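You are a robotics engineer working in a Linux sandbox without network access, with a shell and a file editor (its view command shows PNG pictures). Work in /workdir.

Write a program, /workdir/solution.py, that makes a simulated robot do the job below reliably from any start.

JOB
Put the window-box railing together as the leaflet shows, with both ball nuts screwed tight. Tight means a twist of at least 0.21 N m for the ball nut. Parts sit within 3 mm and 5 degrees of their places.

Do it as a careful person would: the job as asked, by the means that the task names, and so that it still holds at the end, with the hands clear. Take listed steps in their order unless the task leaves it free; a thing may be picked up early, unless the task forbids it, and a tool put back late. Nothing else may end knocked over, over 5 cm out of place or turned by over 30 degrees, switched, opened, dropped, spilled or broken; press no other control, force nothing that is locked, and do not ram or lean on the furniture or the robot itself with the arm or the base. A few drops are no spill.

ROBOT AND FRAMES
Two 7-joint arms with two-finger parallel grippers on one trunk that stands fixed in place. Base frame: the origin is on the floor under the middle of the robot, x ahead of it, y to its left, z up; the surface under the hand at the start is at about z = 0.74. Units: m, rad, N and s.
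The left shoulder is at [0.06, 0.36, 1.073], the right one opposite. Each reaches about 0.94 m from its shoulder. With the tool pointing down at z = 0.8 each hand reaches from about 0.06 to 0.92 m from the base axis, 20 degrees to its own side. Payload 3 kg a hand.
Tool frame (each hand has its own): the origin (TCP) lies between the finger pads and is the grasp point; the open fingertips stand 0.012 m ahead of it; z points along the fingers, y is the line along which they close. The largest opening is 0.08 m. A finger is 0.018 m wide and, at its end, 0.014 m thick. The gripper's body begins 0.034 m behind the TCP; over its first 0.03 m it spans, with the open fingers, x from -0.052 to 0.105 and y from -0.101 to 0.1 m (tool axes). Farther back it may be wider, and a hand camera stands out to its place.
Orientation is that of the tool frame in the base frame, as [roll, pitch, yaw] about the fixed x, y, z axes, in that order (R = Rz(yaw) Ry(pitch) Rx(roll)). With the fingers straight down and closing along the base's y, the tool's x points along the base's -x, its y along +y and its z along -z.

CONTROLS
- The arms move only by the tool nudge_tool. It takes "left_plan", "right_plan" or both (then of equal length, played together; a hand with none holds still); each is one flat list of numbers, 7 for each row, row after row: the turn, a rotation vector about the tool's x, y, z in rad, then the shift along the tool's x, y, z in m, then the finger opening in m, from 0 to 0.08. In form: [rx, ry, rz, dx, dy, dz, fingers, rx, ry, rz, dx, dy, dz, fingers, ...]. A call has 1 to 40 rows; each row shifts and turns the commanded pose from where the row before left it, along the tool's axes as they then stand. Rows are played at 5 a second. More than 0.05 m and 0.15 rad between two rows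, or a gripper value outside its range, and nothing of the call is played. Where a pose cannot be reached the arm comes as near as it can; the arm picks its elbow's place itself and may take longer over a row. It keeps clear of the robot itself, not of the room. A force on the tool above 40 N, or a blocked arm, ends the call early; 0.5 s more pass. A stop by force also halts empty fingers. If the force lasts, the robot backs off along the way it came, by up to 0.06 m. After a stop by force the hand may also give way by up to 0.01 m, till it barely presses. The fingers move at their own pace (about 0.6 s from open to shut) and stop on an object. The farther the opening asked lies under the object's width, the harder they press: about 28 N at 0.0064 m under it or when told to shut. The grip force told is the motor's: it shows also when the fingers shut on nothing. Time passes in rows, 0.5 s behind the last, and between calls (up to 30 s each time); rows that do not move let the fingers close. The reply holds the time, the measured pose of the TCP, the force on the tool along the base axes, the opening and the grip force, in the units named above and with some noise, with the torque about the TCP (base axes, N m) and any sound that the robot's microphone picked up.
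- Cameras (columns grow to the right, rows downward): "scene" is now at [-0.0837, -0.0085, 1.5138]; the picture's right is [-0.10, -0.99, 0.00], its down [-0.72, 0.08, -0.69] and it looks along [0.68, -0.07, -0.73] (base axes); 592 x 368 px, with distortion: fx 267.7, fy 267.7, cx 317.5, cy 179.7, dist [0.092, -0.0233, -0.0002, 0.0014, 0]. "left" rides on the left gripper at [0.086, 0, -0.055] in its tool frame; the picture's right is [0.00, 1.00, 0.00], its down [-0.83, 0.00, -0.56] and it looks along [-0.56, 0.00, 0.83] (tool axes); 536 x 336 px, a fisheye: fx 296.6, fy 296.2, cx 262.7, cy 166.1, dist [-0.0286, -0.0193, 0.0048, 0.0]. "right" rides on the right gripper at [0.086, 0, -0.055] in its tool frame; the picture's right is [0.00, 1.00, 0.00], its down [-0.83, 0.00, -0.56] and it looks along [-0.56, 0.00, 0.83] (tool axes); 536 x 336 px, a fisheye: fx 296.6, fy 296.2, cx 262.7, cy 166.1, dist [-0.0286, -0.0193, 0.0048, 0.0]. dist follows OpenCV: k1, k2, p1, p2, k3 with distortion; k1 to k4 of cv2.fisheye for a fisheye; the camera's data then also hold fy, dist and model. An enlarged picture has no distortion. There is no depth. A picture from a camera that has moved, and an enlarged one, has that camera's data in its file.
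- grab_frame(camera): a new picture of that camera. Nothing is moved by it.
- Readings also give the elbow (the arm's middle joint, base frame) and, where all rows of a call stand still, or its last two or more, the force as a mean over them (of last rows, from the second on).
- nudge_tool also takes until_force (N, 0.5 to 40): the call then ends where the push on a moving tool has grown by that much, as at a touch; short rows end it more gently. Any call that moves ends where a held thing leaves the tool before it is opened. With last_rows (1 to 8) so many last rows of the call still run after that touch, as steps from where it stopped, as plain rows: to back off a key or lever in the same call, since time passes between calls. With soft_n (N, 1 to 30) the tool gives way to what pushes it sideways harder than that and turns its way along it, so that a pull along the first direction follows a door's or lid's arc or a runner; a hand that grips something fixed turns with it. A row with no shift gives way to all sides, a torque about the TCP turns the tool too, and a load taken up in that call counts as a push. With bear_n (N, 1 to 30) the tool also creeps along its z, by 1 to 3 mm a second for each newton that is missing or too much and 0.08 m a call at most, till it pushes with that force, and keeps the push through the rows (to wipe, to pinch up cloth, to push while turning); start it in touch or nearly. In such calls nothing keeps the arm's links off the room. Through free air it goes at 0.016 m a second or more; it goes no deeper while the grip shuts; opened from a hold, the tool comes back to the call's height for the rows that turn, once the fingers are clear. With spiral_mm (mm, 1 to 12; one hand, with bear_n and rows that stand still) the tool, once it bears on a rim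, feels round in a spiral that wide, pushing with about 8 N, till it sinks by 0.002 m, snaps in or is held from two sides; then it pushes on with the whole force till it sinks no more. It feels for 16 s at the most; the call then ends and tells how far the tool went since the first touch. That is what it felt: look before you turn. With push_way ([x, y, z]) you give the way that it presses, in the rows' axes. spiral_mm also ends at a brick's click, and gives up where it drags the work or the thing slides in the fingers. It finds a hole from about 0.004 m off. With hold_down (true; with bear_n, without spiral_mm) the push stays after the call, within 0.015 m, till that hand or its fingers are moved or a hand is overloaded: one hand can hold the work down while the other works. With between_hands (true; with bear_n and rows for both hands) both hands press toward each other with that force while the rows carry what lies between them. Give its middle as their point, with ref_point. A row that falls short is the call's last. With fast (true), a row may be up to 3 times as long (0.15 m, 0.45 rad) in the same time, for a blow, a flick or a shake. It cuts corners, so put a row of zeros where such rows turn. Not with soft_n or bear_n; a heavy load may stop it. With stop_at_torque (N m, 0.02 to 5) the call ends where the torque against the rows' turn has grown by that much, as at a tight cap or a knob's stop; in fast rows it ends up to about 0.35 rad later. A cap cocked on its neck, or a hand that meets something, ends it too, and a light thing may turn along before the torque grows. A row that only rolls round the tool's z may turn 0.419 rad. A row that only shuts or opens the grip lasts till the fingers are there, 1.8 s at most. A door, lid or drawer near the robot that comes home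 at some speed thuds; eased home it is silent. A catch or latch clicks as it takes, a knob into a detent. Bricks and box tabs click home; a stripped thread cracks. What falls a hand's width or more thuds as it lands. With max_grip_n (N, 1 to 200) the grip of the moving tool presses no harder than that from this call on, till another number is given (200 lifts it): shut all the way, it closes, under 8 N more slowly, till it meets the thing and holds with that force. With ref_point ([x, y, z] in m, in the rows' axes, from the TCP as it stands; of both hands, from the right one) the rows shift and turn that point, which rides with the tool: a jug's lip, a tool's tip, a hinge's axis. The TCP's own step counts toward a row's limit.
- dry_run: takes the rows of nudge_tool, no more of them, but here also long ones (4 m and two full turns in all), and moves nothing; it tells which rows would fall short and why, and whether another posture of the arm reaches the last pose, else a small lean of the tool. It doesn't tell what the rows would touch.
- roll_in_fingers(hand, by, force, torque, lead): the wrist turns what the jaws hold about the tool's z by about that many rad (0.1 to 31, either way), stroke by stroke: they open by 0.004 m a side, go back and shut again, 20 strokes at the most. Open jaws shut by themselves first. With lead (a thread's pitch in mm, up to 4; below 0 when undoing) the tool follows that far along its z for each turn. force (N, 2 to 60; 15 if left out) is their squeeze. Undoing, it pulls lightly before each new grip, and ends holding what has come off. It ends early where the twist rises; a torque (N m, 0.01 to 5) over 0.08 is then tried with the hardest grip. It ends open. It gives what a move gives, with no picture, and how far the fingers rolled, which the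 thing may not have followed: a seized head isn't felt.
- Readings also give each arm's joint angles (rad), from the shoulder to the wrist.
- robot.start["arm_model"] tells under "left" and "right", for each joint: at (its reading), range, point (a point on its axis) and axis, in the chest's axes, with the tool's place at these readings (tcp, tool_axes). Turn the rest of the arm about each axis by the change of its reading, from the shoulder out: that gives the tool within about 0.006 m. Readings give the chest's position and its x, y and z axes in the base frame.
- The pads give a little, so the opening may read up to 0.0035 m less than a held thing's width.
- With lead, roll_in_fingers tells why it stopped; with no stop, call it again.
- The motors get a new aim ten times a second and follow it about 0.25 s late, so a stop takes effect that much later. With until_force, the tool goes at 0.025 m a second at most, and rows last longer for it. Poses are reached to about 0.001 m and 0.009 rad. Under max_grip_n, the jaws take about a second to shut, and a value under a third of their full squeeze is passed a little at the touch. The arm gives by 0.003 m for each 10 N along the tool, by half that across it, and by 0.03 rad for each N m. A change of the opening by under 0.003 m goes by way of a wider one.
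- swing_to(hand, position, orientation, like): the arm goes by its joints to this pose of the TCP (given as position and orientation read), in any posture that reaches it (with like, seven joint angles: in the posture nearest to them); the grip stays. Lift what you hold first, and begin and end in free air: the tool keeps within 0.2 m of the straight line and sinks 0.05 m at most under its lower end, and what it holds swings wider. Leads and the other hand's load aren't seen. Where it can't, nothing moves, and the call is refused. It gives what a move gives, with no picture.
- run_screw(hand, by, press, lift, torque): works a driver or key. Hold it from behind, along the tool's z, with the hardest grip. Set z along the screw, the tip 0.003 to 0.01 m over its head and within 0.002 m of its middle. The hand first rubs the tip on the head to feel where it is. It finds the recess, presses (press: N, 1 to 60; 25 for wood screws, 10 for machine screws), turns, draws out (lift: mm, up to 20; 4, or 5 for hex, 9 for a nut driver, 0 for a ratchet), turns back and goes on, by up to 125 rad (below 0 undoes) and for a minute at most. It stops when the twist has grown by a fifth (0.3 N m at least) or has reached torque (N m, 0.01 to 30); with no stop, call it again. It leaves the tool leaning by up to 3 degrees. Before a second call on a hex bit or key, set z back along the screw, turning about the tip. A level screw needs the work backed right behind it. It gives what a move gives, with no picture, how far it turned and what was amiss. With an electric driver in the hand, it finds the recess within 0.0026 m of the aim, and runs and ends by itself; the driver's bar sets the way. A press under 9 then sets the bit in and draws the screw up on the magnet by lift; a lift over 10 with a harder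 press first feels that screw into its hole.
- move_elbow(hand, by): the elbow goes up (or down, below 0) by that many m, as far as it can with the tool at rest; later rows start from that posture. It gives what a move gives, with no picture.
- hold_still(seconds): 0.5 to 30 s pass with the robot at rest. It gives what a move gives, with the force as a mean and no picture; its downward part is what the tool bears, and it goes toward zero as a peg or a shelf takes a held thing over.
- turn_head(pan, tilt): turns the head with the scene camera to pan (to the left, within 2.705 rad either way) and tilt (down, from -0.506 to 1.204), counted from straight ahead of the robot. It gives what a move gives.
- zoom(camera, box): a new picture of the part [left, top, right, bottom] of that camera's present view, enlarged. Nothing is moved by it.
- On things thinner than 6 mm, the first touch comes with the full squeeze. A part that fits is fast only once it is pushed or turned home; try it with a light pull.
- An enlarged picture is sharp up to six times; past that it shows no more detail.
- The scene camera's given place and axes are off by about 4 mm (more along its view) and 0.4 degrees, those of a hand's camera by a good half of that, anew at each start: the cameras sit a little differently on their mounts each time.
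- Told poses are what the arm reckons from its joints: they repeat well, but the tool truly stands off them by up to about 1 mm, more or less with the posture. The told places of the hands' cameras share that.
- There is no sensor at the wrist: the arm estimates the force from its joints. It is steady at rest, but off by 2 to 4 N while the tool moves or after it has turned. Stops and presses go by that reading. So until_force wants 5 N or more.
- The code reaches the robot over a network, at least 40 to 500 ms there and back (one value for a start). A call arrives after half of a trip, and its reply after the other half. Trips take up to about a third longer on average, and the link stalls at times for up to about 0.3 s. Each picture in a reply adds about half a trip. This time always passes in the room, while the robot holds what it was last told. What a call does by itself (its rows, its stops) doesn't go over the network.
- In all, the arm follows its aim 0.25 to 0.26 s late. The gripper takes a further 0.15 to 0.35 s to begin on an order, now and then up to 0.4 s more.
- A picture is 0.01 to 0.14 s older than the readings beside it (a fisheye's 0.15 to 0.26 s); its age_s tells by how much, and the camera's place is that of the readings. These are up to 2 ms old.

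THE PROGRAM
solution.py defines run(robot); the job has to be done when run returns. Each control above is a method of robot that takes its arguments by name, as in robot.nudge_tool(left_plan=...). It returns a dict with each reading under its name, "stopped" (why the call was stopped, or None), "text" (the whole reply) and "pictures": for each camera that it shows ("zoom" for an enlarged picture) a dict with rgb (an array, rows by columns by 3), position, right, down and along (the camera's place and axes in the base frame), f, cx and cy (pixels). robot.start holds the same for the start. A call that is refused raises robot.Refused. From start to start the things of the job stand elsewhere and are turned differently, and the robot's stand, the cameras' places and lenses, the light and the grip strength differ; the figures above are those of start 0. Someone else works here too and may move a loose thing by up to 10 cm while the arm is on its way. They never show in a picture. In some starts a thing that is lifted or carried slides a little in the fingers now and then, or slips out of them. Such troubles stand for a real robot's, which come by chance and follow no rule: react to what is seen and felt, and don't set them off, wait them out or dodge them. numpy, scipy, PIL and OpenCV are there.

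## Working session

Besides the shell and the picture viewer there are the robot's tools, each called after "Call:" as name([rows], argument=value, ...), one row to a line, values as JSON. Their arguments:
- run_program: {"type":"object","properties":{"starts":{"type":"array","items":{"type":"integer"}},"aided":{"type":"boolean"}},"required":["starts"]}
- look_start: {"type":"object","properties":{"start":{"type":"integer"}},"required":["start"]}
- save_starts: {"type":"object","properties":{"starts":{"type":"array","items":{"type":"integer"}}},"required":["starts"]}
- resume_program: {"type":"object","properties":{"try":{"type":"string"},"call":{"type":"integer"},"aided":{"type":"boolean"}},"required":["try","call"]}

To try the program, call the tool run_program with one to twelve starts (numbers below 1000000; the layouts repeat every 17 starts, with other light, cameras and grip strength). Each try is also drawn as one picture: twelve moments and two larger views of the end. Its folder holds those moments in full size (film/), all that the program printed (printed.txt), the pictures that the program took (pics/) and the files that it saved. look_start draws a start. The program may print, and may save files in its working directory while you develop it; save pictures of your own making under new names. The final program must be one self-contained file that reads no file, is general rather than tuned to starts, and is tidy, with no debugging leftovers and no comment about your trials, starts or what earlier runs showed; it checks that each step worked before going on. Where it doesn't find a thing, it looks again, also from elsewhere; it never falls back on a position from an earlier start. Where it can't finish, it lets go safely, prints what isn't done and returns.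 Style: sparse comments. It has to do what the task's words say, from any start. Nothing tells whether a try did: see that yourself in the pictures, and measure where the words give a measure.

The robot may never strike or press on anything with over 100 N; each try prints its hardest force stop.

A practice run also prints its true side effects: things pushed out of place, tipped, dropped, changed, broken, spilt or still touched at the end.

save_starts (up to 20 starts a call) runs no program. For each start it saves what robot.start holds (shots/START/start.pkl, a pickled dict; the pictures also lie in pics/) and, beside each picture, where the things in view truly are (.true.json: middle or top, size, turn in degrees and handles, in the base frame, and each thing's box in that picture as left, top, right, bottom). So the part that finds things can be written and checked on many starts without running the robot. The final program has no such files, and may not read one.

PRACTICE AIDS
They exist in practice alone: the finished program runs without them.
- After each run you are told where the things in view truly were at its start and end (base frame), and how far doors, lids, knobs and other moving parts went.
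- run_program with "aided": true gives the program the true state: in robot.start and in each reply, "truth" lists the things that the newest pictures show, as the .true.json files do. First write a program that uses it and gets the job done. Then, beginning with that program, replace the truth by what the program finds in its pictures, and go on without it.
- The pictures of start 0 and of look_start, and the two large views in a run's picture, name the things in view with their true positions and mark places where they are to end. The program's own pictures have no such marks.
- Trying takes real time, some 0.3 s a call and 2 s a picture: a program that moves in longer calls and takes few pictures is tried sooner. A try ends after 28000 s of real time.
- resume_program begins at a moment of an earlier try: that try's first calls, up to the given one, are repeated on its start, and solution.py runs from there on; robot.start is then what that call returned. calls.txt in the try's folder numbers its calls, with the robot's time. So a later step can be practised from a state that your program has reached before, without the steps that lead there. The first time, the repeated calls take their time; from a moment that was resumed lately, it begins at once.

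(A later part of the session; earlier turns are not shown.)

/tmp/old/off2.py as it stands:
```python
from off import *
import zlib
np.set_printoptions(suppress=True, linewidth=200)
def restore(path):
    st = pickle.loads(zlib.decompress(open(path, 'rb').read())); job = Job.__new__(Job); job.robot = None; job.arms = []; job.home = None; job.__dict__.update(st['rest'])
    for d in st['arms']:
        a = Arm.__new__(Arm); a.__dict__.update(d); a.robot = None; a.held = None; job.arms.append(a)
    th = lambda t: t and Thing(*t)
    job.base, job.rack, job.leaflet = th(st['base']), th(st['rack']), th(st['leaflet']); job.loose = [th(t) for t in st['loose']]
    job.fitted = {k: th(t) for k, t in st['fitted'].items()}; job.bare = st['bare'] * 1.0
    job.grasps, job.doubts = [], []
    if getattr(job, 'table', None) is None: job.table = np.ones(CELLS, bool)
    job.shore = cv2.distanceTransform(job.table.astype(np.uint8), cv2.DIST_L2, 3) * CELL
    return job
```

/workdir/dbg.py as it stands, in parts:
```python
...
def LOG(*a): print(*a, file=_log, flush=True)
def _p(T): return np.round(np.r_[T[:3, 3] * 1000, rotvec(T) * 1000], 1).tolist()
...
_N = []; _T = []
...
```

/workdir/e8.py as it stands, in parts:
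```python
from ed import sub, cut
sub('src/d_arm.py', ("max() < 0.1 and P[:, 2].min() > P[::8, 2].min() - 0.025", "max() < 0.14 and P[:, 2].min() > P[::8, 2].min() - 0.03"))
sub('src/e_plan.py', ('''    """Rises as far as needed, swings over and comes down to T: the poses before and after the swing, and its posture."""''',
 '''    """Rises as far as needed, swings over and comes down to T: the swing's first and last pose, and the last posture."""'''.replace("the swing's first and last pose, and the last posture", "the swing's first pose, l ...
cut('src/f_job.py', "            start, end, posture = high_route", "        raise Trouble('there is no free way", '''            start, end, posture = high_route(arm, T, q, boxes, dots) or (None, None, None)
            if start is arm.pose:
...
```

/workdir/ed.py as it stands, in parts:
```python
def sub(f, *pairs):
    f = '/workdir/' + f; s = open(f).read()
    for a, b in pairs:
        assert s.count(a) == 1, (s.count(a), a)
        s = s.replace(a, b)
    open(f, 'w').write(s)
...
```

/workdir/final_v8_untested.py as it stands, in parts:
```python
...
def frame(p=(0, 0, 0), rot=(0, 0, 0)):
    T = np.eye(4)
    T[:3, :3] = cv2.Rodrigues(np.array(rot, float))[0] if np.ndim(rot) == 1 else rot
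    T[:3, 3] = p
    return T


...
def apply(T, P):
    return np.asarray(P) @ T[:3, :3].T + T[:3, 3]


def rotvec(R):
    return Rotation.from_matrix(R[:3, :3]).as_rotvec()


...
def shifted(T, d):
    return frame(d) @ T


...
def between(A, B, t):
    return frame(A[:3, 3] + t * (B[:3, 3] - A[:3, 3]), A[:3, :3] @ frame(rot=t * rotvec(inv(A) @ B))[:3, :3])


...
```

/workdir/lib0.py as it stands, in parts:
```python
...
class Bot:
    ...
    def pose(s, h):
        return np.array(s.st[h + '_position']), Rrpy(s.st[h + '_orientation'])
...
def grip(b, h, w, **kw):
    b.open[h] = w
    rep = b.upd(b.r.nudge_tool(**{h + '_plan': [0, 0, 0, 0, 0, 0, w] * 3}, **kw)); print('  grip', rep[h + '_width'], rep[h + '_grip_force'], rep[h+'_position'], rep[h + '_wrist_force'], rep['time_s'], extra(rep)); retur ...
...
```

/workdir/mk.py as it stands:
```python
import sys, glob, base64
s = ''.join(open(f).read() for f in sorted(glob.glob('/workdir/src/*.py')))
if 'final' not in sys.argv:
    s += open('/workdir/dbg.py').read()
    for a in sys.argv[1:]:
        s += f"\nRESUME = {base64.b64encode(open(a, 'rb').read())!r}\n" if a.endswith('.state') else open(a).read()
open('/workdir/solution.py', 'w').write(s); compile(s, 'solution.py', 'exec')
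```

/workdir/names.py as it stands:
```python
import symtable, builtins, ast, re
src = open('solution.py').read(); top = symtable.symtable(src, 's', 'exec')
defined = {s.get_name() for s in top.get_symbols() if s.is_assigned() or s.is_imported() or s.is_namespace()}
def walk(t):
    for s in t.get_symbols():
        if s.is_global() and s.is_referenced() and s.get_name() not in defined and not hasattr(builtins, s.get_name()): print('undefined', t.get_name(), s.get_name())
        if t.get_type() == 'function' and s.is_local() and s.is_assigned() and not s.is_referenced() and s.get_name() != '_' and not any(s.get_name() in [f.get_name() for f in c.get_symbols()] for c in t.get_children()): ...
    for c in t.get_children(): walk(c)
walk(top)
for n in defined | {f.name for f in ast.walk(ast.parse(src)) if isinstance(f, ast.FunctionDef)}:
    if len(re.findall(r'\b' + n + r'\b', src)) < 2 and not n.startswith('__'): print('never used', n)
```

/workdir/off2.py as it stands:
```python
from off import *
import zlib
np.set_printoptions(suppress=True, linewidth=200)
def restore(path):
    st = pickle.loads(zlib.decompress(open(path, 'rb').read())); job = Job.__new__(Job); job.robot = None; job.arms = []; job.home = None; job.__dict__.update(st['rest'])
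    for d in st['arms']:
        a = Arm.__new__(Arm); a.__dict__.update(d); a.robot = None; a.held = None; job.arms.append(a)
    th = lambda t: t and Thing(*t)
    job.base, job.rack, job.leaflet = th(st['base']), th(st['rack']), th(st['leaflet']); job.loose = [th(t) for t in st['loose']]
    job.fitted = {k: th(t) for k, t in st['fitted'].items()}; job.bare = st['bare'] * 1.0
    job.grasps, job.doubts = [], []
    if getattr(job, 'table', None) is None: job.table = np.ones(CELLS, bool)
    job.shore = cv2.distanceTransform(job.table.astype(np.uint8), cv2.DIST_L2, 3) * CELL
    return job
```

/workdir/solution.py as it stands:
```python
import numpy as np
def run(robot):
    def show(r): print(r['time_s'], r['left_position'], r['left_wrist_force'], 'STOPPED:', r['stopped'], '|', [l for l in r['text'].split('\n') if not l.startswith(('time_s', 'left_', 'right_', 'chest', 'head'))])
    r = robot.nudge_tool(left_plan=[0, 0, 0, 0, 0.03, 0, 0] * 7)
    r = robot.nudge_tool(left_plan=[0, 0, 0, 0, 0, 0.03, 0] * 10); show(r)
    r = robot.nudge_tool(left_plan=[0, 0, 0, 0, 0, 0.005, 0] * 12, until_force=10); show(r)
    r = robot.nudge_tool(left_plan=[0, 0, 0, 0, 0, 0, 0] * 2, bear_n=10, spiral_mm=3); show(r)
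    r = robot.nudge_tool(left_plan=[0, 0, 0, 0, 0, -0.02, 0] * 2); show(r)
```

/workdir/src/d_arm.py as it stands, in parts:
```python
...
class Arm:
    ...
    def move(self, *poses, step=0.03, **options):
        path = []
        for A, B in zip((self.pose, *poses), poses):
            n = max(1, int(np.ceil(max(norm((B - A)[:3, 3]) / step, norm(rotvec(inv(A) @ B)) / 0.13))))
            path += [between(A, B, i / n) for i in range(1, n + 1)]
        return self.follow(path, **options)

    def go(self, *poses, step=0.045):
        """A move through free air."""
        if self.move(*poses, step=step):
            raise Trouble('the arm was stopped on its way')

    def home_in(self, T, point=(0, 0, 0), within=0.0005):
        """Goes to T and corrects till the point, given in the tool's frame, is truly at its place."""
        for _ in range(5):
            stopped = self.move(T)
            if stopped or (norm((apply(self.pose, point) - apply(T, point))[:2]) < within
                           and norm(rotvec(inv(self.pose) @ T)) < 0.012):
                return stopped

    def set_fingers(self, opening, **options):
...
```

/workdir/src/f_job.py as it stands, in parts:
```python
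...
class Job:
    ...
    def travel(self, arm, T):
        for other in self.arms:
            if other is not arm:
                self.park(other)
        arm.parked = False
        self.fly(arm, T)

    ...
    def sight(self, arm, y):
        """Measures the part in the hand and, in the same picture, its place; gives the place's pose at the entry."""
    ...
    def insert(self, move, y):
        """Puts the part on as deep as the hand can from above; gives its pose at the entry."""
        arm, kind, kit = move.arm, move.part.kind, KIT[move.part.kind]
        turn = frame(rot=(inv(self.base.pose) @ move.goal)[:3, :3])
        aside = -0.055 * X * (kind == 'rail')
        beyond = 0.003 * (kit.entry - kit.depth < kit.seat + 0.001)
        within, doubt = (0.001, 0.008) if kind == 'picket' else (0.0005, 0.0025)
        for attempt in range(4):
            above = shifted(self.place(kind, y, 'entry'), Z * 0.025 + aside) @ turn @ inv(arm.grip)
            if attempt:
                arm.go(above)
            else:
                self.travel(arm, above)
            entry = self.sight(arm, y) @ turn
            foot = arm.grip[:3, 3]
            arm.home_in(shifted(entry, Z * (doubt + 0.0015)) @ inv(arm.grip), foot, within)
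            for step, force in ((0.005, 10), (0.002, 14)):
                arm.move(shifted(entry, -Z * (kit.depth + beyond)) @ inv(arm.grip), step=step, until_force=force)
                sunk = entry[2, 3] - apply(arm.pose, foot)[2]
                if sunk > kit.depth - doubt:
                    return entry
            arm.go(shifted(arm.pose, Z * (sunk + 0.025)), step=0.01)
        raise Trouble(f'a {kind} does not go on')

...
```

```bash
cd /workdir && cat ed.py && cp -r src src_v8 && cat > e9.py <<'EOF'
from ed import sub
sub('src/d_arm.py', '''    def home_in(self, T, point=(0, 0, 0), within=0.0005):
        """Goes to T and corrects till the point, given in the tool's frame, is truly at its place."""
        for _ in range(5):
            stopped = self.move(T)
            if stopped or (norm((apply(self.pose, point) - apply(T, point))[:2]) < within
                           and norm(rotvec(inv(self.pose) @ T)) < 0.012):
                return stopped
''', '''    def home_in(self, T, points=(0, 0, 0), within=0.0005):
        """Goes to T and corrects till the points, given in the tool's frame, are truly at their places."""
        for _ in range(5):
            stopped = self.move(T)
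            miss = norm((apply(self.pose, points) - apply(T, points))[..., :2], axis=-1).max()
            if stopped or (miss < within and norm(rotvec(inv(self.pose) @ T)) < 0.012):
                return stopped
''')
sub('src/f_job.py', '''        within, doubt = (0.001, 0.008) if kind == 'picket' else (0.0005, 0.0025)
        for attempt in range(4):
            above = shifted(self.place(kind, y, 'entry'), Z * 0.025 + aside) @ turn @ inv(arm.grip)
            if attempt:
                arm.go(above)
            else:
                self.travel(arm, above)
            entry = self.sight(arm, y) @ turn
            foot = arm.grip[:3, 3]
            arm.home_in(shifted(entry, Z * (doubt + 0.0015)) @ inv(arm.grip), foot, within)
''', '''        within, doubt = {'picket': (0.001, 0.008), 'rail': (0.0008, 0.0025)}.get(kind, (0.0005, 0.0025))
        for attempt, sidestep in enumerate((0, 0.0012, -0.0012, 0)):
            place = self.place(kind, y, 'entry')
            above = shifted(place, Z * 0.025 + aside) @ turn @ inv(arm.grip)
            if attempt:
                arm.go(above)
            else:
                self.travel(arm, above)
            entry = self.sight(arm, y)
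            points = foot = arm.grip[:3, 3]
            if kind == 'rail':
                # The rail hides most of the base, so this picture counts for half.
                entry = between(place, entry, 0.5) @ frame(Y * sidestep)
                points = apply(arm.grip, np.outer(POSTS, Y))
            entry = entry @ turn
            arm.home_in(shifted(entry, Z * (doubt + 0.0015)) @ inv(arm.grip), points, within)
''')
EOF
python3 e9.py && cat >> dbg.py <<'EOF'
_move = Arm.move
def _dbg_move(self, *poses, **k):
    r = _move(self, *poses, **k)
    if self.held and self.held.kind == 'rail' and self.pose[2, 3] > 0.92: LOG('     rail miss', _p(inv(poses[-1] @ self.grip) @ self.pose @ self.grip))
    return r
Arm.move = _dbg_move
_insert = Job.insert
def _dbg_insert(self, move, y):
    n = _S['n']
    try: return _insert(self, move, y)
    finally:
        if _S['n'] - n > 1: _N.append(f"#{_S['calls']}:{move.part.kind} x{_S['n'] - n};")
Job.insert = _dbg_insert
EOF
python3 mk.py && python3 names.py 2>&1 | grep -v unused | head; python3 -c "import ast;ast.parse(open('solution.py').read())"; cat /tmp/bash_jobs.1000/92fc4c8e8f48/rc; grep -c TROUBLE o1.txt o2.txt; grep -c -E "SLIDE" o1.txt o2.txt; wc -l o1.txt o2.txt; grep -o "HIGH" o1.txt o2.txt | sort | uniq -c
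```

```text
def sub(f, *pairs):
    f = '/workdir/' + f; s = open(f).read()
    for a, b in pairs:
        assert s.count(a) == 1, (s.count(a), a)
        s = s.replace(a, b)
    open(f, 'w').write(s)
def cut(f, start, end, new):
    f = '/workdir/' + f; s = open(f).read(); assert s.count(start) == 1, (s.count(start), start)
    a = s.index(start); b = s.index(end, a + 1) if end else len(s)
    open(f, 'w').write(s[:a] + new + s[b:])
0
o1.txt:0
o2.txt:0
o1.txt:0
o2.txt:0
    7 o1.txt
    8 o2.txt
   15 total
Traceback (most recent call last):
  File "/workdir/e9.py", line 2, in <module>
    sub('src/d_arm.py', '''    def home_in(self, T, point=(0, 0, 0), within=0.0005):
    ~~~^^^^^^^^^^^^^^^^^^^^^^^^^^^^^^^^^^^^^^^^^^^^^^^^^^^^^^^^^^^^^^^^^^^^^^^^^^^^^
            """Goes to T and corrects till the point, given in the tool's frame, is truly at its place."""
            ^^^^^^^^^^^^^^^^^^^^^^^^^^^^^^^^^^^^^^^^^^^^^^^^^^^^^^^^^^^^^^^^^^^^^^^^^^^^^^^^^^^^^^^^^^^^^^
    ...<11 lines>...
                    return stopped
                    ^^^^^^^^^^^^^^
    ''')
    ^^^^
  File "/workdir/ed.py", line 3, in sub
    for a, b in pairs:
        ^^^^
ValueError: too many values to unpack (expected 2)
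```

```bash
cd /workdir && tail -c 300 dbg.py; echo; cat /tmp/bash_jobs.1000/92fc4c8e8f48/stdout /tmp/bash_jobs.1000/92fc4c8e8f48/stderr | tail -20; cut -c1-14 o1.txt o2.txt; tail -n 3 o1.txt | cut -c1-900; cat t42.py
```

```text
    try: _run(_Robot(robot))
    except Exception: LOG(_tb.format_exc()); print(_tb.format_exc()[-160:])
    _flush(); print(*_N, f"calls {_S['calls']} pictures {_S['n']} sim {_S['t']} real {_tm.time() - t:.0f} cpu {_tm.process_time():.0f} rss {__import__('resource').getrusage(0).ru_maxrss >> 10}")

    7 o1.txt
    8 o2.txt
   15 total
031_start51 [0
031_start52 [ 
031_start53 [ 
028_start37 [0
031_start38 [0
028_start39 [ 
031_start40 [0
031_start43 [ 
028_start44 [0
031_start45 [0
031_start46 [ 
028_start47 [ 
028_start48 [0
028_start49 [0
031_start50 [0
031_start38 [0.64 0.1 ] pocR0.9(z4 L42 y-0:0,-11) [pocR0.1(z8 L20 y-0:0,0) [ 0.12 -0.55]>[ 0.03 -0.4 ] t4] pocR1.5(z8 L92 y-0:-10,-5 2.9s) [fiR1.2(z20 L60 y-0:0,0 11.4s) [ 0.15 -0.28]>[-0.07  0.1 ] t28] [baL1.1(z31 L78 y-0:0,0 51.2s) [ 0.12 -0.12]>[-0.14  0.41] t120] piL0.2(z3 L49 y0:3,5 6.2s) piL0.1(z3 L43 y0:-7,12 5.8s) piL0.1(z2 L36 y0:-5,3) piL0.1(z3 L26 y0:0,0) piL0.0(z3 L21 y0:0,0) picL1.1(z11 L36 y0:-8,0 1.5s) picR1.1(z11 L67 y-0:-10,-5 2.9s) picR1.0(z8 L63 y-0:-10,-5 1.9s) picR1.1(z8 L58 y-0:-10,-5 1.5s) [picR0.6(z20 L22 y-0:0,0 1.8s) [-0.04 -0.26]>[ 0.03 -0.26] t159] picR1.5(z30 L44 y0:0,0 5.6s) [fiR0.5(z11 L41 y-0:-10,-5 4.4s) [-0.1  -0.03]>[ 0.03 -0.26] t176] raR0.2(z20 L13 y-0:0,0) baR0.0(z8 L40 y-0:-8,0) baL0.1(z7 L48 y0:-8,0) fiR0.3(z4 L61 y-0:0,-20 2.4s) fiR0.3(z8 L43 y-90:-8,0 1.2s) fiR0.7(z4 L38 y-90:-8,0 1.4s) fiR1.0(z4 L106 y-90:-8,0 2.7s) fiR1.4(z31 L44 y0:0,0 7.6s) 2
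028_start39 [ 0.69 -0.  ] pocR0.9(z11 L28 y90:-7,-4 1.3s) pocR1.0(z8 L81 y0:-4,-7) [picR1.6(z30 L50 y-0:0,0 14.1s) [ 0.14 -0.08]>[-0.04 -0.26] t35] [picR1.7(z20 L37 y0:0,0 5.3s) [ 0.1  -0.21]>[-0.07 -0.08] t54] [fiL0.6(z8 L26 y0:0,0) [0.1  0.01]>[-0.07  0.09] t61] piL0.3(z3 L51 y0:0,0) piL0.1(z3 L44 y0:0,0) piL0.1(z3 L36 y0:0,0) piL0.1(z3 L33 y0:-7,4 2.8s) piL0.1(z2 L26 y0:-5,3) picL1.4(z11 L20 y0:-7,3) picR1.3(z11 L62 y-0:-7,-4 2.8s) picR1.3(z4 L64 y0:-11,0 3.3s) picR1.3(z4 L47 y-0:-10,-5 1.3s) picR1.4(z11 L40 y-0:-8,0) raR0.2(z20 L13 y-0:0,0) baR0.0(z4 L58 y0:0,-14 1.1s) [baR0.3(z4 L47 y-0:0,0) [ 0.13 -0.33]>[-0.09 -0.08] t95] baL0.6(z8 L50 y0:-8,0 1.1s) fiR0.3(z4 L57 y0:0,-20 2.7s) fiR0.3(z8 L43 y-90:-8,0 1.1s) fiR0.3(z8 L74 y-90:-8,0 1.3s) fiR0.3(z4 L69 y-90:-10,-5 1.5s) fiR0.6(z4 L31 y-90:-8,0 1.3s) 109s
031_start40 [0.59 0.05] pocR0.9(z8 L52 y-0:-4,-7) pocR0.8(z4 L53 y-0:-10,-5 1.6s) [fiR0.0(z8 L27 y0:0,0) [0.12 0.  ]>[-0.12 -0.01] t11] [baR0.1(z8 L31 y-0:0,0) [ 0.15 -0.05]>[-0.1   0.09] t22] piL0.2(z3 L43 y0:0,0) piL0.1(z3 L45 y0:0,0) piL0.1(z3 L29 y0:0,0) piL0.1(z2 L35 y0:-5,3 1.5s) piL0.1(z3 L20 y-0:0,0) picL1.3(z4 L51 y-0:-7,-12 1.6s) picR1.2(z30 L30 y-0:0,0 5.8s) picR1.1(z8 L91 y0:-12,-7 7.0s) picR1.3(z8 L57 y-0:-12,-7 3.3s) picR1.6(z30 L38 y0:0,0 7.0s) raR0.3(z20 L21 y-0:0,0 1.6s) baR0.1(z8 L41 y0:-8,0) baL0.4(z8 L32 y0:-8,0 1.6s) fiL0.3(z8 L35 y-0:-8,0) fiL0.4(z8 L31 y90:-8,0) fiL0.4(z20 L31 y0:-5,-3 3.5s) fiR0.4(z4 L76 y-90:-10,-5 2.2s) fiR0.4(z4 L109 y-90:-10,-5 3.8s) 85s
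import t12, off2
from off2 import *
L = pickle.load(open('leaflets.pkl', 'rb'))
def rest(path):
    job = off2.restore(path); job.leaflet.pose = L[path.rsplit('/', 1)[0]]
    def slide(arm, way): print('   SLIDE', way); job.shift_railing(frame(way))
    job.slide = slide
    return job
t12.restore = rest
for n in sys.argv[1:]:
    t12.dry(sorted(glob.glob(f'runs/031_start{n}/s*.state') or glob.glob(f'runs/028_start{n}/s*.state'))[0])
```

```bash
cd /workdir && sed -i "s/^from ed import sub$/from ed import sub as _sub\ndef sub(f, a, b): _sub(f, (a, b))/" e9.py && python3 e9.py && cat >> dbg.py <<'EOF'
_move = Arm.move
def _dbg_move(self, *poses, **k):
    r = _move(self, *poses, **k)
    if self.held and self.held.kind == 'rail' and self.pose[2, 3] > 0.92: LOG('     rail miss', _p(inv(poses[-1] @ self.grip) @ self.pose @ self.grip))
    return r
Arm.move = _dbg_move
_insert = Job.insert
def _dbg_insert(self, move, y):
    n = _S['n']
    try: return _insert(self, move, y)
    finally:
        if _S['n'] - n > 1: _N.append(f"#{_S['calls']}:{move.part.kind} x{_S['n'] - n};")
Job.insert = _dbg_insert
EOF
python3 mk.py && python3 names.py 2>&1 | grep -v unused | head; python3 -c "import ast;ast.parse(open('solution.py').read())"; grep -n "home_in" src/*.py; (nohup timeout 900 python3 t42.py 41 42 > o3.txt 2>&1 &)
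```

```text
src/d_arm.py:162:    def home_in(self, T, points=(0, 0, 0), within=0.0005):
src/f_job.py:273:        arm.home_in(T @ frame(-Z * 0.05), within=0.003)
src/f_job.py:361:            arm.home_in(shifted(entry, Z * (doubt + 0.0015)) @ inv(arm.grip), points, within)
src/f_job.py:391:            arm.home_in(T)
src/f_job.py:397:                arm.home_in(start)
src/f_job.py:476:        arm.home_in(shifted(goal, Z * 0.04) @ inv(arm.grip), arm.grip[:3, 3], 0.001)
src/f_job.py:618:        arm.home_in(T @ frame(-Z * 0.03), within=0.001)
```

Call:
run_program(starts=[64,65,66,67,68,69,70,71,72,73])

```text
start 64: the program ran to its end; ended at 1591 s after 553 calls; force stops 0; side effects: none; picture: runs/041_start64/film.png
truly, at the start (base frame, m): picket middle [0.574, 0.244, 0.848], turned -68.0 degrees; small collar middle [0.436, -0.079, 0.748], turned -112.0 degrees; finial middle [0.651, -0.451, 0.768], turned -25.0 degrees; picket middle [0.622, 0.264, 0.848], turned -68.0 degrees; small collar middle [0.638, -0.34, 0.748], turned -59.0 degrees; finial middle [0.406, -0.345, 0.768], turned 48.0 degrees; picket middle [0.67, 0.284, 0.848], turned -68.0 degrees; small collar middle [0.474, -0.166, 0.748], turned -94.0 degrees; finial middle [0.439, -0.297, 0.768], turned -6.0 degrees; picket middle [0.718, 0.304, 0.848], turned -68.0 degrees; small collar middle [0.573, -0.314, 0.748], turned 162.0 degrees; finial middle [0.75, -0.028, 0.768], turned -95.0 degrees; picket middle [0.767, 0.324, 0.848], turned -68.0 degrees; small collar middle [0.708, -0.424, 0.748], turned -18.0 degrees; finial middle [0.739, -0.538, 0.768], turned 61.0 degrees; top rail middle [0.691, -0.047, 0.747], turned -90.0 degrees
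truly, at the end (base frame, m): picket middle [0.589, 0.061, 0.851], turned 0.0 degrees; small collar middle [0.59, -0.162, 0.794], turned -180.0 degrees; finial middle [0.59, 0.006, 0.958], turned 0.0 degrees; picket middle [0.589, 0.005, 0.851], turned -90.0 degrees; small collar middle [0.589, 0.062, 0.794], turned 0.0 degrees; finial middle [0.59, -0.163, 0.958], turned 0.0 degrees; picket middle [0.589, -0.051, 0.851], turned -90.0 degrees; small collar middle [0.589, -0.05, 0.794], turned -90.0 degrees; finial middle [0.59, -0.051, 0.958], turned 0.0 degrees; picket middle [0.589, -0.107, 0.851], turned -90.0 degrees; small collar middle [0.589, -0.106, 0.794], turned 90.0 degrees; finial middle [0.59, -0.106, 0.958], turned 0.0 degrees; picket middle [0.59, -0.163, 0.851], turned -90.0 degrees; small collar middle [0.589, 0.006, 0.794], turned 90.0 degrees; finial middle [0.59, 0.062, 0.958], turned 90.0 degrees; top rail middle [0.589, -0.051, 0.923], turned -90.0 degrees
The railing is assembled.
#255:the grasp missed a picket collar; calls 553 pictures 89 sim 1590.6 real 2316 cpu 141 rss 454

start 65: the program ran to its end; ended at 1369 s after 537 calls; force stops 0; side effects: none; picture: runs/041_start65/film.png
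truly, at the start (base frame, m): picket middle [0.449, 0.34, 0.848], turned -96.0 degrees; small collar middle [0.39, -0.213, 0.748], turned -84.0 degrees; finial middle [0.44, -0.244, 0.768], turned 153.0 degrees; picket middle [0.501, 0.334, 0.848], turned -96.0 degrees; small collar middle [0.698, -0.051, 0.748], turned -153.0 degrees; finial middle [0.617, -0.315, 0.768], turned -162.0 degrees; picket middle [0.552, 0.329, 0.848], turned -96.0 degrees; small collar middle [0.408, -0.029, 0.748], turned 57.0 degrees; finial middle [0.452, -0.147, 0.768], turned 14.0 degrees; picket middle [0.604, 0.323, 0.848], turned -96.0 degrees; small collar middle [0.508, -0.234, 0.748], turned 126.0 degrees; finial middle [0.653, -0.435, 0.768], turned -142.0 degrees; picket middle [0.656, 0.317, 0.848], turned -96.0 degrees; small collar middle [0.433, 0.033, 0.748], turned -141.0 degrees; finial middle [0.68, 0.027, 0.768], turned 177.0 degrees; top rail middle [0.498, 0.019, 0.747], turned 90.0 degrees
truly, at the end (base frame, m): picket middle [0.59, -0.112, 0.851], turned -90.0 degrees; small collar middle [0.59, 0.057, 0.794], turned 0.0 degrees; finial middle [0.591, -0.055, 0.958], turned 180.0 degrees; picket middle [0.59, -0.056, 0.851], turned -90.0 degrees; small collar middle [0.589, 0.0, 0.794], turned 90.0 degrees; finial middle [0.59, 0.057, 0.958], turned -90.0 degrees; picket middle [0.59, 0.0, 0.851], turned -90.0 degrees; small collar middle [0.589, -0.111, 0.794], turned 0.0 degrees; finial middle [0.591, 0.001, 0.958], turned 90.0 degrees; picket middle [0.59, 0.056, 0.851], turned -90.0 degrees; small collar middle [0.59, 0.112, 0.794], turned 90.0 degrees; finial middle [0.59, -0.111, 0.958], turned -180.0 degrees; picket middle [0.59, 0.112, 0.851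], turned -90.0 degrees; small collar middle [0.59, -0.056, 0.794], turned -180.0 degrees; finial middle [0.59, 0.113, 0.958], turned -180.0 degrees; top rail middle [0.59, 0.001, 0.923], turned 90.0 degrees
The railing is assembled.
calls 537 pictures 88 sim 1368.5 real 2101 cpu 151 rss 447

start 66: the program ran to its end; ended at 1647 s after 635 calls; force stops 0; side effects: none; picture: runs/041_start66/film.png
truly, at the start (base frame, m): picket middle [0.587, 0.311, 0.848], turned -91.0 degrees; small collar middle [0.579, -0.421, 0.748], turned 86.0 degrees; finial middle [0.768, -0.256, 0.768], turned -69.0 degrees; picket middle [0.639, 0.311, 0.848], turned -91.0 degrees; small collar middle [0.629, -0.233, 0.748], turned -92.0 degrees; finial middle [0.582, -0.289, 0.768], turned 179.0 degrees; picket middle [0.691, 0.31, 0.848], turned -91.0 degrees; small collar middle [0.742, -0.362, 0.748], turned -19.0 degrees; finial middle [0.488, -0.212, 0.768], turned -152.0 degrees; picket middle [0.743, 0.309, 0.848], turned -91.0 degrees; small collar middle [0.865, -0.38, 0.748], turned -109.0 degrees; finial middle [0.833, -0.041, 0.768], turned -32.0 degrees; picket middle [0.795, 0.308, 0.848], turned -91.0 degrees; small collar middle [0.791, -0.175, 0.748], turned -162.0 degrees; finial middle [0.733, -0.445, 0.768], turned 118.0 degrees; top rail middle [0.534, 0.051, 0.747], turned -96.0 degrees
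truly, at the end (base frame, m): picket middle [0.69, 0.112, 0.851], turned 0.0 degrees; small collar middle [0.69, -0.056, 0.794], turned -90.0 degrees; finial middle [0.69, 0.057, 0.958], turned -90.0 degrees; picket middle [0.69, 0.056, 0.851], turned -90.0 degrees; small collar middle [0.69, 0.112, 0.794], turned -90.0 degrees; finial middle [0.69, -0.112, 0.958], turned 90.0 degrees; picket middle [0.69, 0.0, 0.851], turned -90.0 degrees; small collar middle [0.69, 0.056, 0.794], turned 0.0 degrees; finial middle [0.69, -0.055, 0.958], turned -90.0 degrees; picket middle [0.69, -0.056, 0.851], turned -90.0 degrees; small collar middle [0.69, 0.0, 0.794], turned -90.0 degrees; finial middle [0.69, -0.001, 0.958], turned -90.0 degrees; picket middle [0.69, -0.112, 0.851], turned -90.0 degrees; small collar middle [0.69, -0.111, 0.794], turned 90.0 degrees; finial middle [0.689, 0.113, 0.958], turned 90.0 degrees; top rail middle [0.69, -0.001, 0.923], turned -90.0 degrees
The railing is assembled.
#89:post collar x2; #329:a picket collar slipped out of the fingers; #345:a picket collar slipped out of the fingers; #511:a finial slipped out of the fingers; carry:finial(fallen); calls 635 pictures 103 sim 1647.1 real 2467 cpu 171 rss 448

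start 67: the program ran to its end; ended at 1651 s after 677 calls; force stops 0; side effects: none; picture: runs/041_start67/film.png
truly, at the start (base frame, m): picket middle [0.464, 0.446, 0.848], turned -85.0 degrees; small collar middle [0.656, -0.323, 0.748], turned 152.0 degrees; finial middle [0.646, -0.381, 0.768], turned 8.0 degrees; picket middle [0.516, 0.451, 0.848], turned -85.0 degrees; small collar middle [0.48, 0.079, 0.748], turned 21.0 degrees; finial middle [0.385, -0.396, 0.768], turned 160.0 degrees; picket middle [0.568, 0.455, 0.848], turned -85.0 degrees; small collar middle [0.422, -0.156, 0.748], turned -35.0 degrees; finial middle [0.665, -0.206, 0.768], turned 95.0 degrees; picket middle [0.62, 0.46, 0.848], turned -85.0 degrees; small collar middle [0.474, -0.144, 0.748], turned -72.0 degrees; finial middle [0.728, 0.021, 0.768], turned -94.0 degrees; picket middle [0.671, 0.464, 0.848], turned -85.0 degrees; small collar middle [0.752, -0.083, 0.748], turned -141.0 degrees; finial middle [0.633, -0.159, 0.768], turned -150.0 degrees; top rail middle [0.424, 0.167, 0.747], turned -93.0 degrees
truly, at the end (base frame, m): picket middle [0.585, -0.014, 0.851], turned -91.0 degrees; small collar middle [0.587, 0.098, 0.794], turned -91.0 degrees; finial middle [0.589, 0.155, 0.958], turned 89.0 degrees; picket middle [0.587, 0.098, 0.851], turned -91.0 degrees; small collar middle [0.585, -0.014, 0.794], turned -1.0 degrees; finial middle [0.588, 0.099, 0.958], turned 179.0 degrees; picket middle [0.586, 0.042, 0.851], turned -91.0 degrees; small collar middle [0.588, 0.154, 0.794], turned 179.0 degrees; finial middle [0.59, 0.211, 0.958], turned 179.0 degrees; picket middle [0.588, 0.154, 0.851], turned -91.0 degrees; small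 collar middle [0.589, 0.21, 0.794], turned 179.0 degrees; finial middle [0.585, -0.014, 0.958], turned -2.0 degrees; picket middle [0.589, 0.21, 0.851], turned -91.0 degrees; small collar middle [0.586, 0.042, 0.794], turned -91.0 degrees; finial middle [0.586, 0.042, 0.958], turned 179.0 degrees; top rail middle [0.587, 0.098, 0.923], turned -91.0 degrees
The railing is assembled.
#83:back 0.040 post collar; #400:rail x4; #400:a rail does not go on; #460:rail x4; #460:a rail does not go on; #540:a ball nut slipped out of the fingers; calls 677 pictures 107 sim 1650.9 real 2397 cpu 165 rss 451

start 68: the program ran to its end; ended at 1410 s after 543 calls; force stops 0; side effects: none; picture: runs/041_start68/film.png
truly, at the start (base frame, m): picket middle [0.691, 0.351, 0.848], turned -89.0 degrees; small collar middle [0.803, -0.055, 0.748], turned -117.0 degrees; finial middle [0.673, -0.283, 0.768], turned 143.0 degrees; picket middle [0.743, 0.352, 0.848], turned -89.0 degrees; small collar middle [0.552, -0.198, 0.748], turned 176.0 degrees; finial middle [0.858, 0.002, 0.768], turned -149.0 degrees; picket middle [0.795, 0.352, 0.848], turned -89.0 degrees; small collar middle [0.496, -0.012, 0.748], turned 139.0 degrees; finial middle [0.603, -0.172, 0.768], turned -173.0 degrees; picket middle [0.847, 0.353, 0.848], turned -89.0 degrees; small collar middle [0.727, -0.262, 0.748], turned -31.0 degrees; finial middle [0.591, -0.257, 0.768], turned 1.0 degrees; picket middle [0.899, 0.353, 0.848], turned -89.0 degrees; small collar middle [0.824, 0.086, 0.748], turned 23.0 degrees; finial middle [0.759, -0.324, 0.768], turned 113.0 degrees; top rail middle [0.552, 0.04, 0.747], turned -88.0 degrees
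truly, at the end (base frame, m): picket middle [0.689, 0.049, 0.851], turned 0.0 degrees; small collar middle [0.69, -0.063, 0.794], turned -89.0 degrees; finial middle [0.69, -0.005, 0.958], turned -90.0 degrees; picket middle [0.69, -0.006, 0.852], turned -90.0 degrees; small collar middle [0.689, 0.05, 0.794], turned -180.0 degrees; finial middle [0.688, 0.162, 0.958], turned -180.0 degrees; picket middle [0.69, -0.063, 0.851], turned -90.0 degrees; small collar middle [0.689, -0.007, 0.794], turned 91.0 degrees; finial middle [0.688, 0.105, 0.958], turned 90.0 degrees; picket middle [0.689, 0.105, 0.851], turned -90.0 degrees; small collar middle [0.688, 0.161, 0.794], turned -180.0 degrees; finial middle [0.69, 0.05, 0.958], turned 0.0 degrees; picket middle [0.689, 0.161, 0.851], turned -90.0 degrees; small collar middle [0.689, 0.105, 0.794], turned 90.0 degrees; finial middle [0.69, -0.062, 0.958], turned 90.0 degrees; top rail middle [0.689, 0.05, 0.923], turned -90.0 degrees
The railing is assembled.
calls 543 pictures 88 sim 1409.8 real 2089 cpu 142 rss 450

start 69: the program ran to its end; ended at 1488 s after 600 calls; force stops 0; side effects: none; picture: runs/041_start69/film.png
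truly, at the start (base frame, m): picket middle [0.591, 0.248, 0.848], turned -72.0 degrees; small collar middle [0.497, -0.499, 0.748], turned 90.0 degrees; finial middle [0.497, -0.34, 0.768], turned -54.0 degrees; picket middle [0.64, 0.264, 0.848], turned -72.0 degrees; small collar middle [0.528, -0.443, 0.748], turned -139.0 degrees; finial middle [0.514, -0.114, 0.768], turned 7.0 degrees; picket middle [0.69, 0.279, 0.848], turned -72.0 degrees; small collar middle [0.588, -0.106, 0.748], turned 69.0 degrees; finial middle [0.796, -0.514, 0.768], turned 164.0 degrees; picket middle [0.739, 0.295, 0.848], turned -72.0 degrees; small collar middle [0.82, -0.193, 0.748], turned -112.0 degrees; finial middle [0.78, -0.463, 0.768], turned -58.0 degrees; picket middle [0.789, 0.311, 0.848], turned -72.0 degrees; small collar middle [0.689, -0.295, 0.748], turned 33.0 degrees; finial middle [0.794, 0.007, 0.768], turned -167.0 degrees; top rail middle [0.494, 0.133, 0.747], turned 91.0 degrees
truly, at the end (base frame, m): picket middle [0.691, -0.162, 0.851], turned -89.0 degrees; small collar middle [0.69, -0.106, 0.794], turned -179.0 degrees; finial middle [0.691, -0.162, 0.958], turned -90.0 degrees; picket middle [0.689, 0.062, 0.852], turned 1.0 degrees; small collar middle [0.689, -0.05, 0.794], turned -89.0 degrees; finial middle [0.691, -0.105, 0.958], turned 1.0 degrees; picket middle [0.689, 0.007, 0.852], turned -89.0 degrees; small collar middle [0.689, 0.006, 0.794], turned 91.0 degrees; finial middle [0.69, -0.049, 0.958], turned -180.0 degrees; picket middle [0.69, -0.05, 0.851], turned -89.0 degrees; small collar middle [0.691, -0.162, 0.794], turned -179.0 degrees; finial middle [0.69, 0.008, 0.958], turned 0.0 degrees; picket middle [0.69, -0.106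, 0.851], turned -89.0 degrees; small collar middle [0.688, 0.062, 0.794], turned -89.0 degrees; finial middle [0.69, 0.063, 0.958], turned -90.0 degrees; top rail middle [0.69, -0.049, 0.923], turned 91.0 degrees
The railing is assembled.
#92:a post collar slipped out of the fingers; #377:rail x2; #443:a ball nut slipped out of the fingers; calls 600 pictures 94 sim 1488.3 real 2259 cpu 147 rss 452

start 70: the program ran to its end; ended at 707 s after 318 calls; force stops 0; side effects: none; picture: runs/041_start70/film.png
truly, at the start (base frame, m): picket middle [0.466, 0.303, 0.848], turned -102.0 degrees; small collar middle [0.441, -0.334, 0.748], turned 84.0 degrees; finial middle [0.463, -0.428, 0.768], turned 167.0 degrees; picket middle [0.517, 0.292, 0.848], turned -102.0 degrees; small collar middle [0.52, -0.408, 0.748], turned -165.0 degrees; finial middle [0.373, -0.1, 0.768], turned 31.0 degrees; picket middle [0.568, 0.28, 0.848], turned -102.0 degrees; small collar middle [0.652, -0.305, 0.748], turned -62.0 degrees; finial middle [0.699, -0.492, 0.768], turned -32.0 degrees; picket middle [0.619, 0.269, 0.848], turned -102.0 degrees; small collar middle [0.743, -0.377, 0.748], turned 31.0 degrees; finial middle [0.815, -0.086, 0.768], turned 24.0 degrees; picket middle [0.67, 0.258, 0.848], turned -102.0 degrees; small collar middle [0.371, -0.271, 0.748], turned -96.0 degrees; finial middle [0.42, -0.271, 0.768], turned 178.0 degrees; top rail middle [0.451, -0.012, 0.747], turned -91.0 degrees
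truly, at the end (base frame, m): picket middle [0.59, -0.162, 0.851], turned -90.0 degrees; small collar middle [0.441, -0.334, 0.748], turned 84.0 degrees; finial middle [0.463, -0.428, 0.768], turned 167.0 degrees; picket middle [0.527, -0.019, 0.746], turned 1.0 degrees; small collar middle [0.52, -0.408, 0.748], turned -165.0 degrees; finial middle [0.373, -0.1, 0.768], turned 31.0 degrees; picket middle [0.588, 0.006, 0.852], turned 0.0 degrees; small collar middle [0.394, 0.115, 0.748], turned -45.0 degrees; finial middle [0.699, -0.492, 0.768], turned -32.0 degrees; picket middle [0.59, -0.106, 0.851], turned -90.0 degrees; small collar middle [0.743, -0.377, 0.748], turned 31.0 degrees; finial middle [0.695, -0.06, 0.768], turned -30.0 degrees; picket middle [0.59, -0.05, 0.851], turned -90.0 degrees; small collar middle [0.371, -0.271, 0.748], turned -96.0 degrees; finial middle [0.42, -0.271, 0.768], turned 178.0 degrees; top rail middle [0.544, 0.43, 0.747], turned 0.0 degrees
-1]: raise SystemError('repeats')
                                                                            ^^^^^^^^^^^^^^^^^^^^^^^^^^^^
SystemError: repeats

#197:a picket slipped out of the fingers; #209:a picket is not where it was; #242:a picket is not where it was; #255:the grasp missed a picket collar; #302:no picket can be reached; #308:no picket can be reached; #313:no picket can be reached; #318:no picket can be reached; calls 318 pictures 76 sim 701.1 real 1094 cpu 247 rss 451

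start 71: the program ran to its end; ended at 1434 s after 549 calls; force stops 0; side effects: none; picture: runs/041_start71/film.png
truly, at the start (base frame, m): picket middle [0.476, 0.331, 0.848], turned -76.0 degrees; small collar middle [0.679, -0.348, 0.748], turned -172.0 degrees; finial middle [0.422, -0.357, 0.768], turned -163.0 degrees; picket middle [0.526, 0.343, 0.848], turned -76.0 degrees; small collar middle [0.377, -0.017, 0.748], turned 61.0 degrees; finial middle [0.548, -0.435, 0.768], turned -36.0 degrees; picket middle [0.577, 0.355, 0.848], turned -76.0 degrees; small collar middle [0.392, -0.074, 0.748], turned -152.0 degrees; finial middle [0.741, -0.369, 0.768], turned -23.0 degrees; picket middle [0.627, 0.368, 0.848], turned -76.0 degrees; small collar middle [0.709, 0.045, 0.748], turned 162.0 degrees; finial middle [0.673, -0.274, 0.768], turned -109.0 degrees; picket middle [0.678, 0.38, 0.848], turned -76.0 degrees; small collar middle [0.523, -0.254, 0.748], turned -95.0 degrees; finial middle [0.786, -0.002, 0.768], turned 112.0 degrees; top rail middle [0.445, 0.0, 0.747], turned -90.0 degrees
truly, at the end (base frame, m): picket middle [0.591, 0.112, 0.851], turned 0.0 degrees; small collar middle [0.59, 0.056, 0.794], turned -90.0 degrees; finial middle [0.591, -0.055, 0.958], turned -90.0 degrees; picket middle [0.591, 0.056, 0.852], turned -90.0 degrees; small collar middle [0.591, -0.112, 0.794], turned -1.0 degrees; finial middle [0.592, -0.112, 0.958], turned -91.0 degrees; picket middle [0.591, 0.0, 0.851], turned -90.0 degrees; small collar middle [0.591, -0.056, 0.794], turned 180.0 degrees; finial middle [0.592, 0.0, 0.958], turned 90.0 degrees; picket middle [0.591, -0.056, 0.851], turned -90.0 degrees;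 small collar middle [0.59, 0.112, 0.794], turned 0.0 degrees; finial middle [0.591, 0.113, 0.958], turned 0.0 degrees; picket middle [0.591, -0.112, 0.852], turned -90.0 degrees; small collar middle [0.59, 0.0, 0.794], turned -90.0 degrees; finial middle [0.592, 0.057, 0.958], turned 0.0 degrees; top rail middle [0.591, -0.001, 0.923], turned -90.0 degrees
The railing is assembled.
calls 549 pictures 87 sim 1433.7 real 2233 cpu 171 rss 451

start 72: the program ran to its end; ended at 1621 s after 604 calls; force stops 0; side effects: none; picture: runs/041_start72/film.png
truly, at the start (base frame, m): picket middle [0.5, 0.368, 0.848], turned -61.0 degrees; small collar middle [0.441, -0.194, 0.748], turned 179.0 degrees; finial middle [0.798, -0.338, 0.768], turned 144.0 degrees; picket middle [0.546, 0.393, 0.848], turned -61.0 degrees; small collar middle [0.472, -0.132, 0.748], turned -123.0 degrees; finial middle [0.538, -0.135, 0.768], turned 46.0 degrees; picket middle [0.591, 0.418, 0.848], turned -61.0 degrees; small collar middle [0.598, -0.16, 0.748], turned 31.0 degrees; finial middle [0.685, -0.411, 0.768], turned 20.0 degrees; picket middle [0.637, 0.443, 0.848], turned -61.0 degrees; small collar middle [0.551, -0.452, 0.748], turned 72.0 degrees; finial middle [0.791, -0.179, 0.768], turned -148.0 degrees; picket middle [0.683, 0.468, 0.848], turned -61.0 degrees; small collar middle [0.478, -0.307, 0.748], turned -101.0 degrees; finial middle [0.539, 0.075, 0.768], turned -19.0 degrees; top rail middle [0.495, 0.1, 0.747], turned -90.0 degrees
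truly, at the end (base frame, m): picket middle [0.639, 0.155, 0.851], turned -90.0 degrees; small collar middle [0.638, 0.155, 0.794], turned 180.0 degrees; finial middle [0.638, 0.211, 0.958], turned -180.0 degrees; picket middle [0.639, 0.211, 0.852], turned 0.0 degrees; small collar middle [0.638, -0.013, 0.794], turned 180.0 degrees; finial middle [0.638, 0.099, 0.958], turned 90.0 degrees; picket middle [0.639, 0.099, 0.851], turned -90.0 degrees; small collar middle [0.639, 0.211, 0.794], turned -90.0 degrees; finial middle [0.638, 0.043, 0.958], turned 89.0 degrees; picket middle [0.638, 0.043, 0.851], turned -90.0 degrees; small collar middle [0.638, 0.043, 0.794], turned 180.0 degrees; finial middle [0.639, 0.155, 0.958], turned 90.0 degrees; picket middle [0.639, -0.013, 0.852], turned -90.0 degrees; small collar middle [0.638, 0.099, 0.794], turned 0.0 degrees; finial middle [0.64, -0.014, 0.958], turned 0.0 degrees; top rail middle [0.639, 0.098, 0.923], turned -90.0 degrees
The railing is assembled.
#83:back 0.036 post collar; #123:back 0.023 post collar; #213:a picket is not where it was; #325:the grasp missed a picket collar; gone:finial; #434:rail x2; calls 604 pictures 100 sim 1621.3 real 2445 cpu 213 rss 452

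start 73: the program ran to its end; ended at 1738 s after 670 calls; force stops 0; side effects: none; picture: runs/041_start73/film.png
truly, at the start (base frame, m): picket middle [0.508, 0.367, 0.848], turned -102.0 degrees; small collar middle [0.493, -0.04, 0.748], turned -131.0 degrees; finial middle [0.575, -0.371, 0.768], turned 178.0 degrees; picket middle [0.559, 0.356, 0.848], turned -102.0 degrees; small collar middle [0.789, -0.207, 0.748], turned 43.0 degrees; finial middle [0.81, -0.435, 0.768], turned 94.0 degrees; picket middle [0.61, 0.344, 0.848], turned -102.0 degrees; small collar middle [0.826, -0.083, 0.748], turned -172.0 degrees; finial middle [0.483, -0.184, 0.768], turned -166.0 degrees; picket middle [0.66, 0.333, 0.848], turned -102.0 degrees; small collar middle [0.49, -0.119, 0.748], turned 46.0 degrees; finial middle [0.565, -0.485, 0.768], turned 164.0 degrees; picket middle [0.711, 0.322, 0.848], turned -102.0 degrees; small collar middle [0.66, -0.435, 0.748], turned 105.0 degrees; finial middle [0.794, 0.012, 0.768], turned 93.0 degrees; top rail middle [0.545, 0.0, 0.747], turned -90.0 degrees
truly, at the end (base frame, m): picket middle [0.69, -0.112, 0.851], turned -90.0 degrees; small collar middle [0.689, 0.111, 0.794], turned -90.0 degrees; finial middle [0.69, 0.0, 0.958], turned -90.0 degrees; picket middle [0.69, -0.055, 0.851], turned -90.0 degrees; small collar middle [0.689, -0.112, 0.794], turned -90.0 degrees; finial middle [0.69, 0.057, 0.958], turned -90.0 degrees; picket middle [0.69, 0.0, 0.851], turned -90.0 degrees; small collar middle [0.689, 0.056, 0.794], turned -90.0 degrees; finial middle [0.689, -0.111, 0.958], turned 90.0 degrees; picket middle [0.69, 0.056, 0.851], turned -90.0 degrees; small collar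 middle [0.689, 0.0, 0.794], turned 90.0 degrees; finial middle [0.69, -0.055, 0.958], turned -180.0 degrees; picket middle [0.69, 0.112, 0.852], turned -90.0 degrees; small collar middle [0.689, -0.056, 0.794], turned -180.0 degrees; finial middle [0.691, 0.113, 0.958], turned 90.0 degrees; top rail middle [0.69, 0.0, 0.923], turned -90.0 degrees
The railing is assembled.
#274:a picket collar slipped out of the fingers; #524:a finial slipped out of the fingers; carry:finial(fallen); carry:finial(fallen); carry:finial(fallen); #642:a finial slipped out of the fingers; calls 670 pictures 115 sim 1737.7 real 2447 cpu 188 rss 454
```

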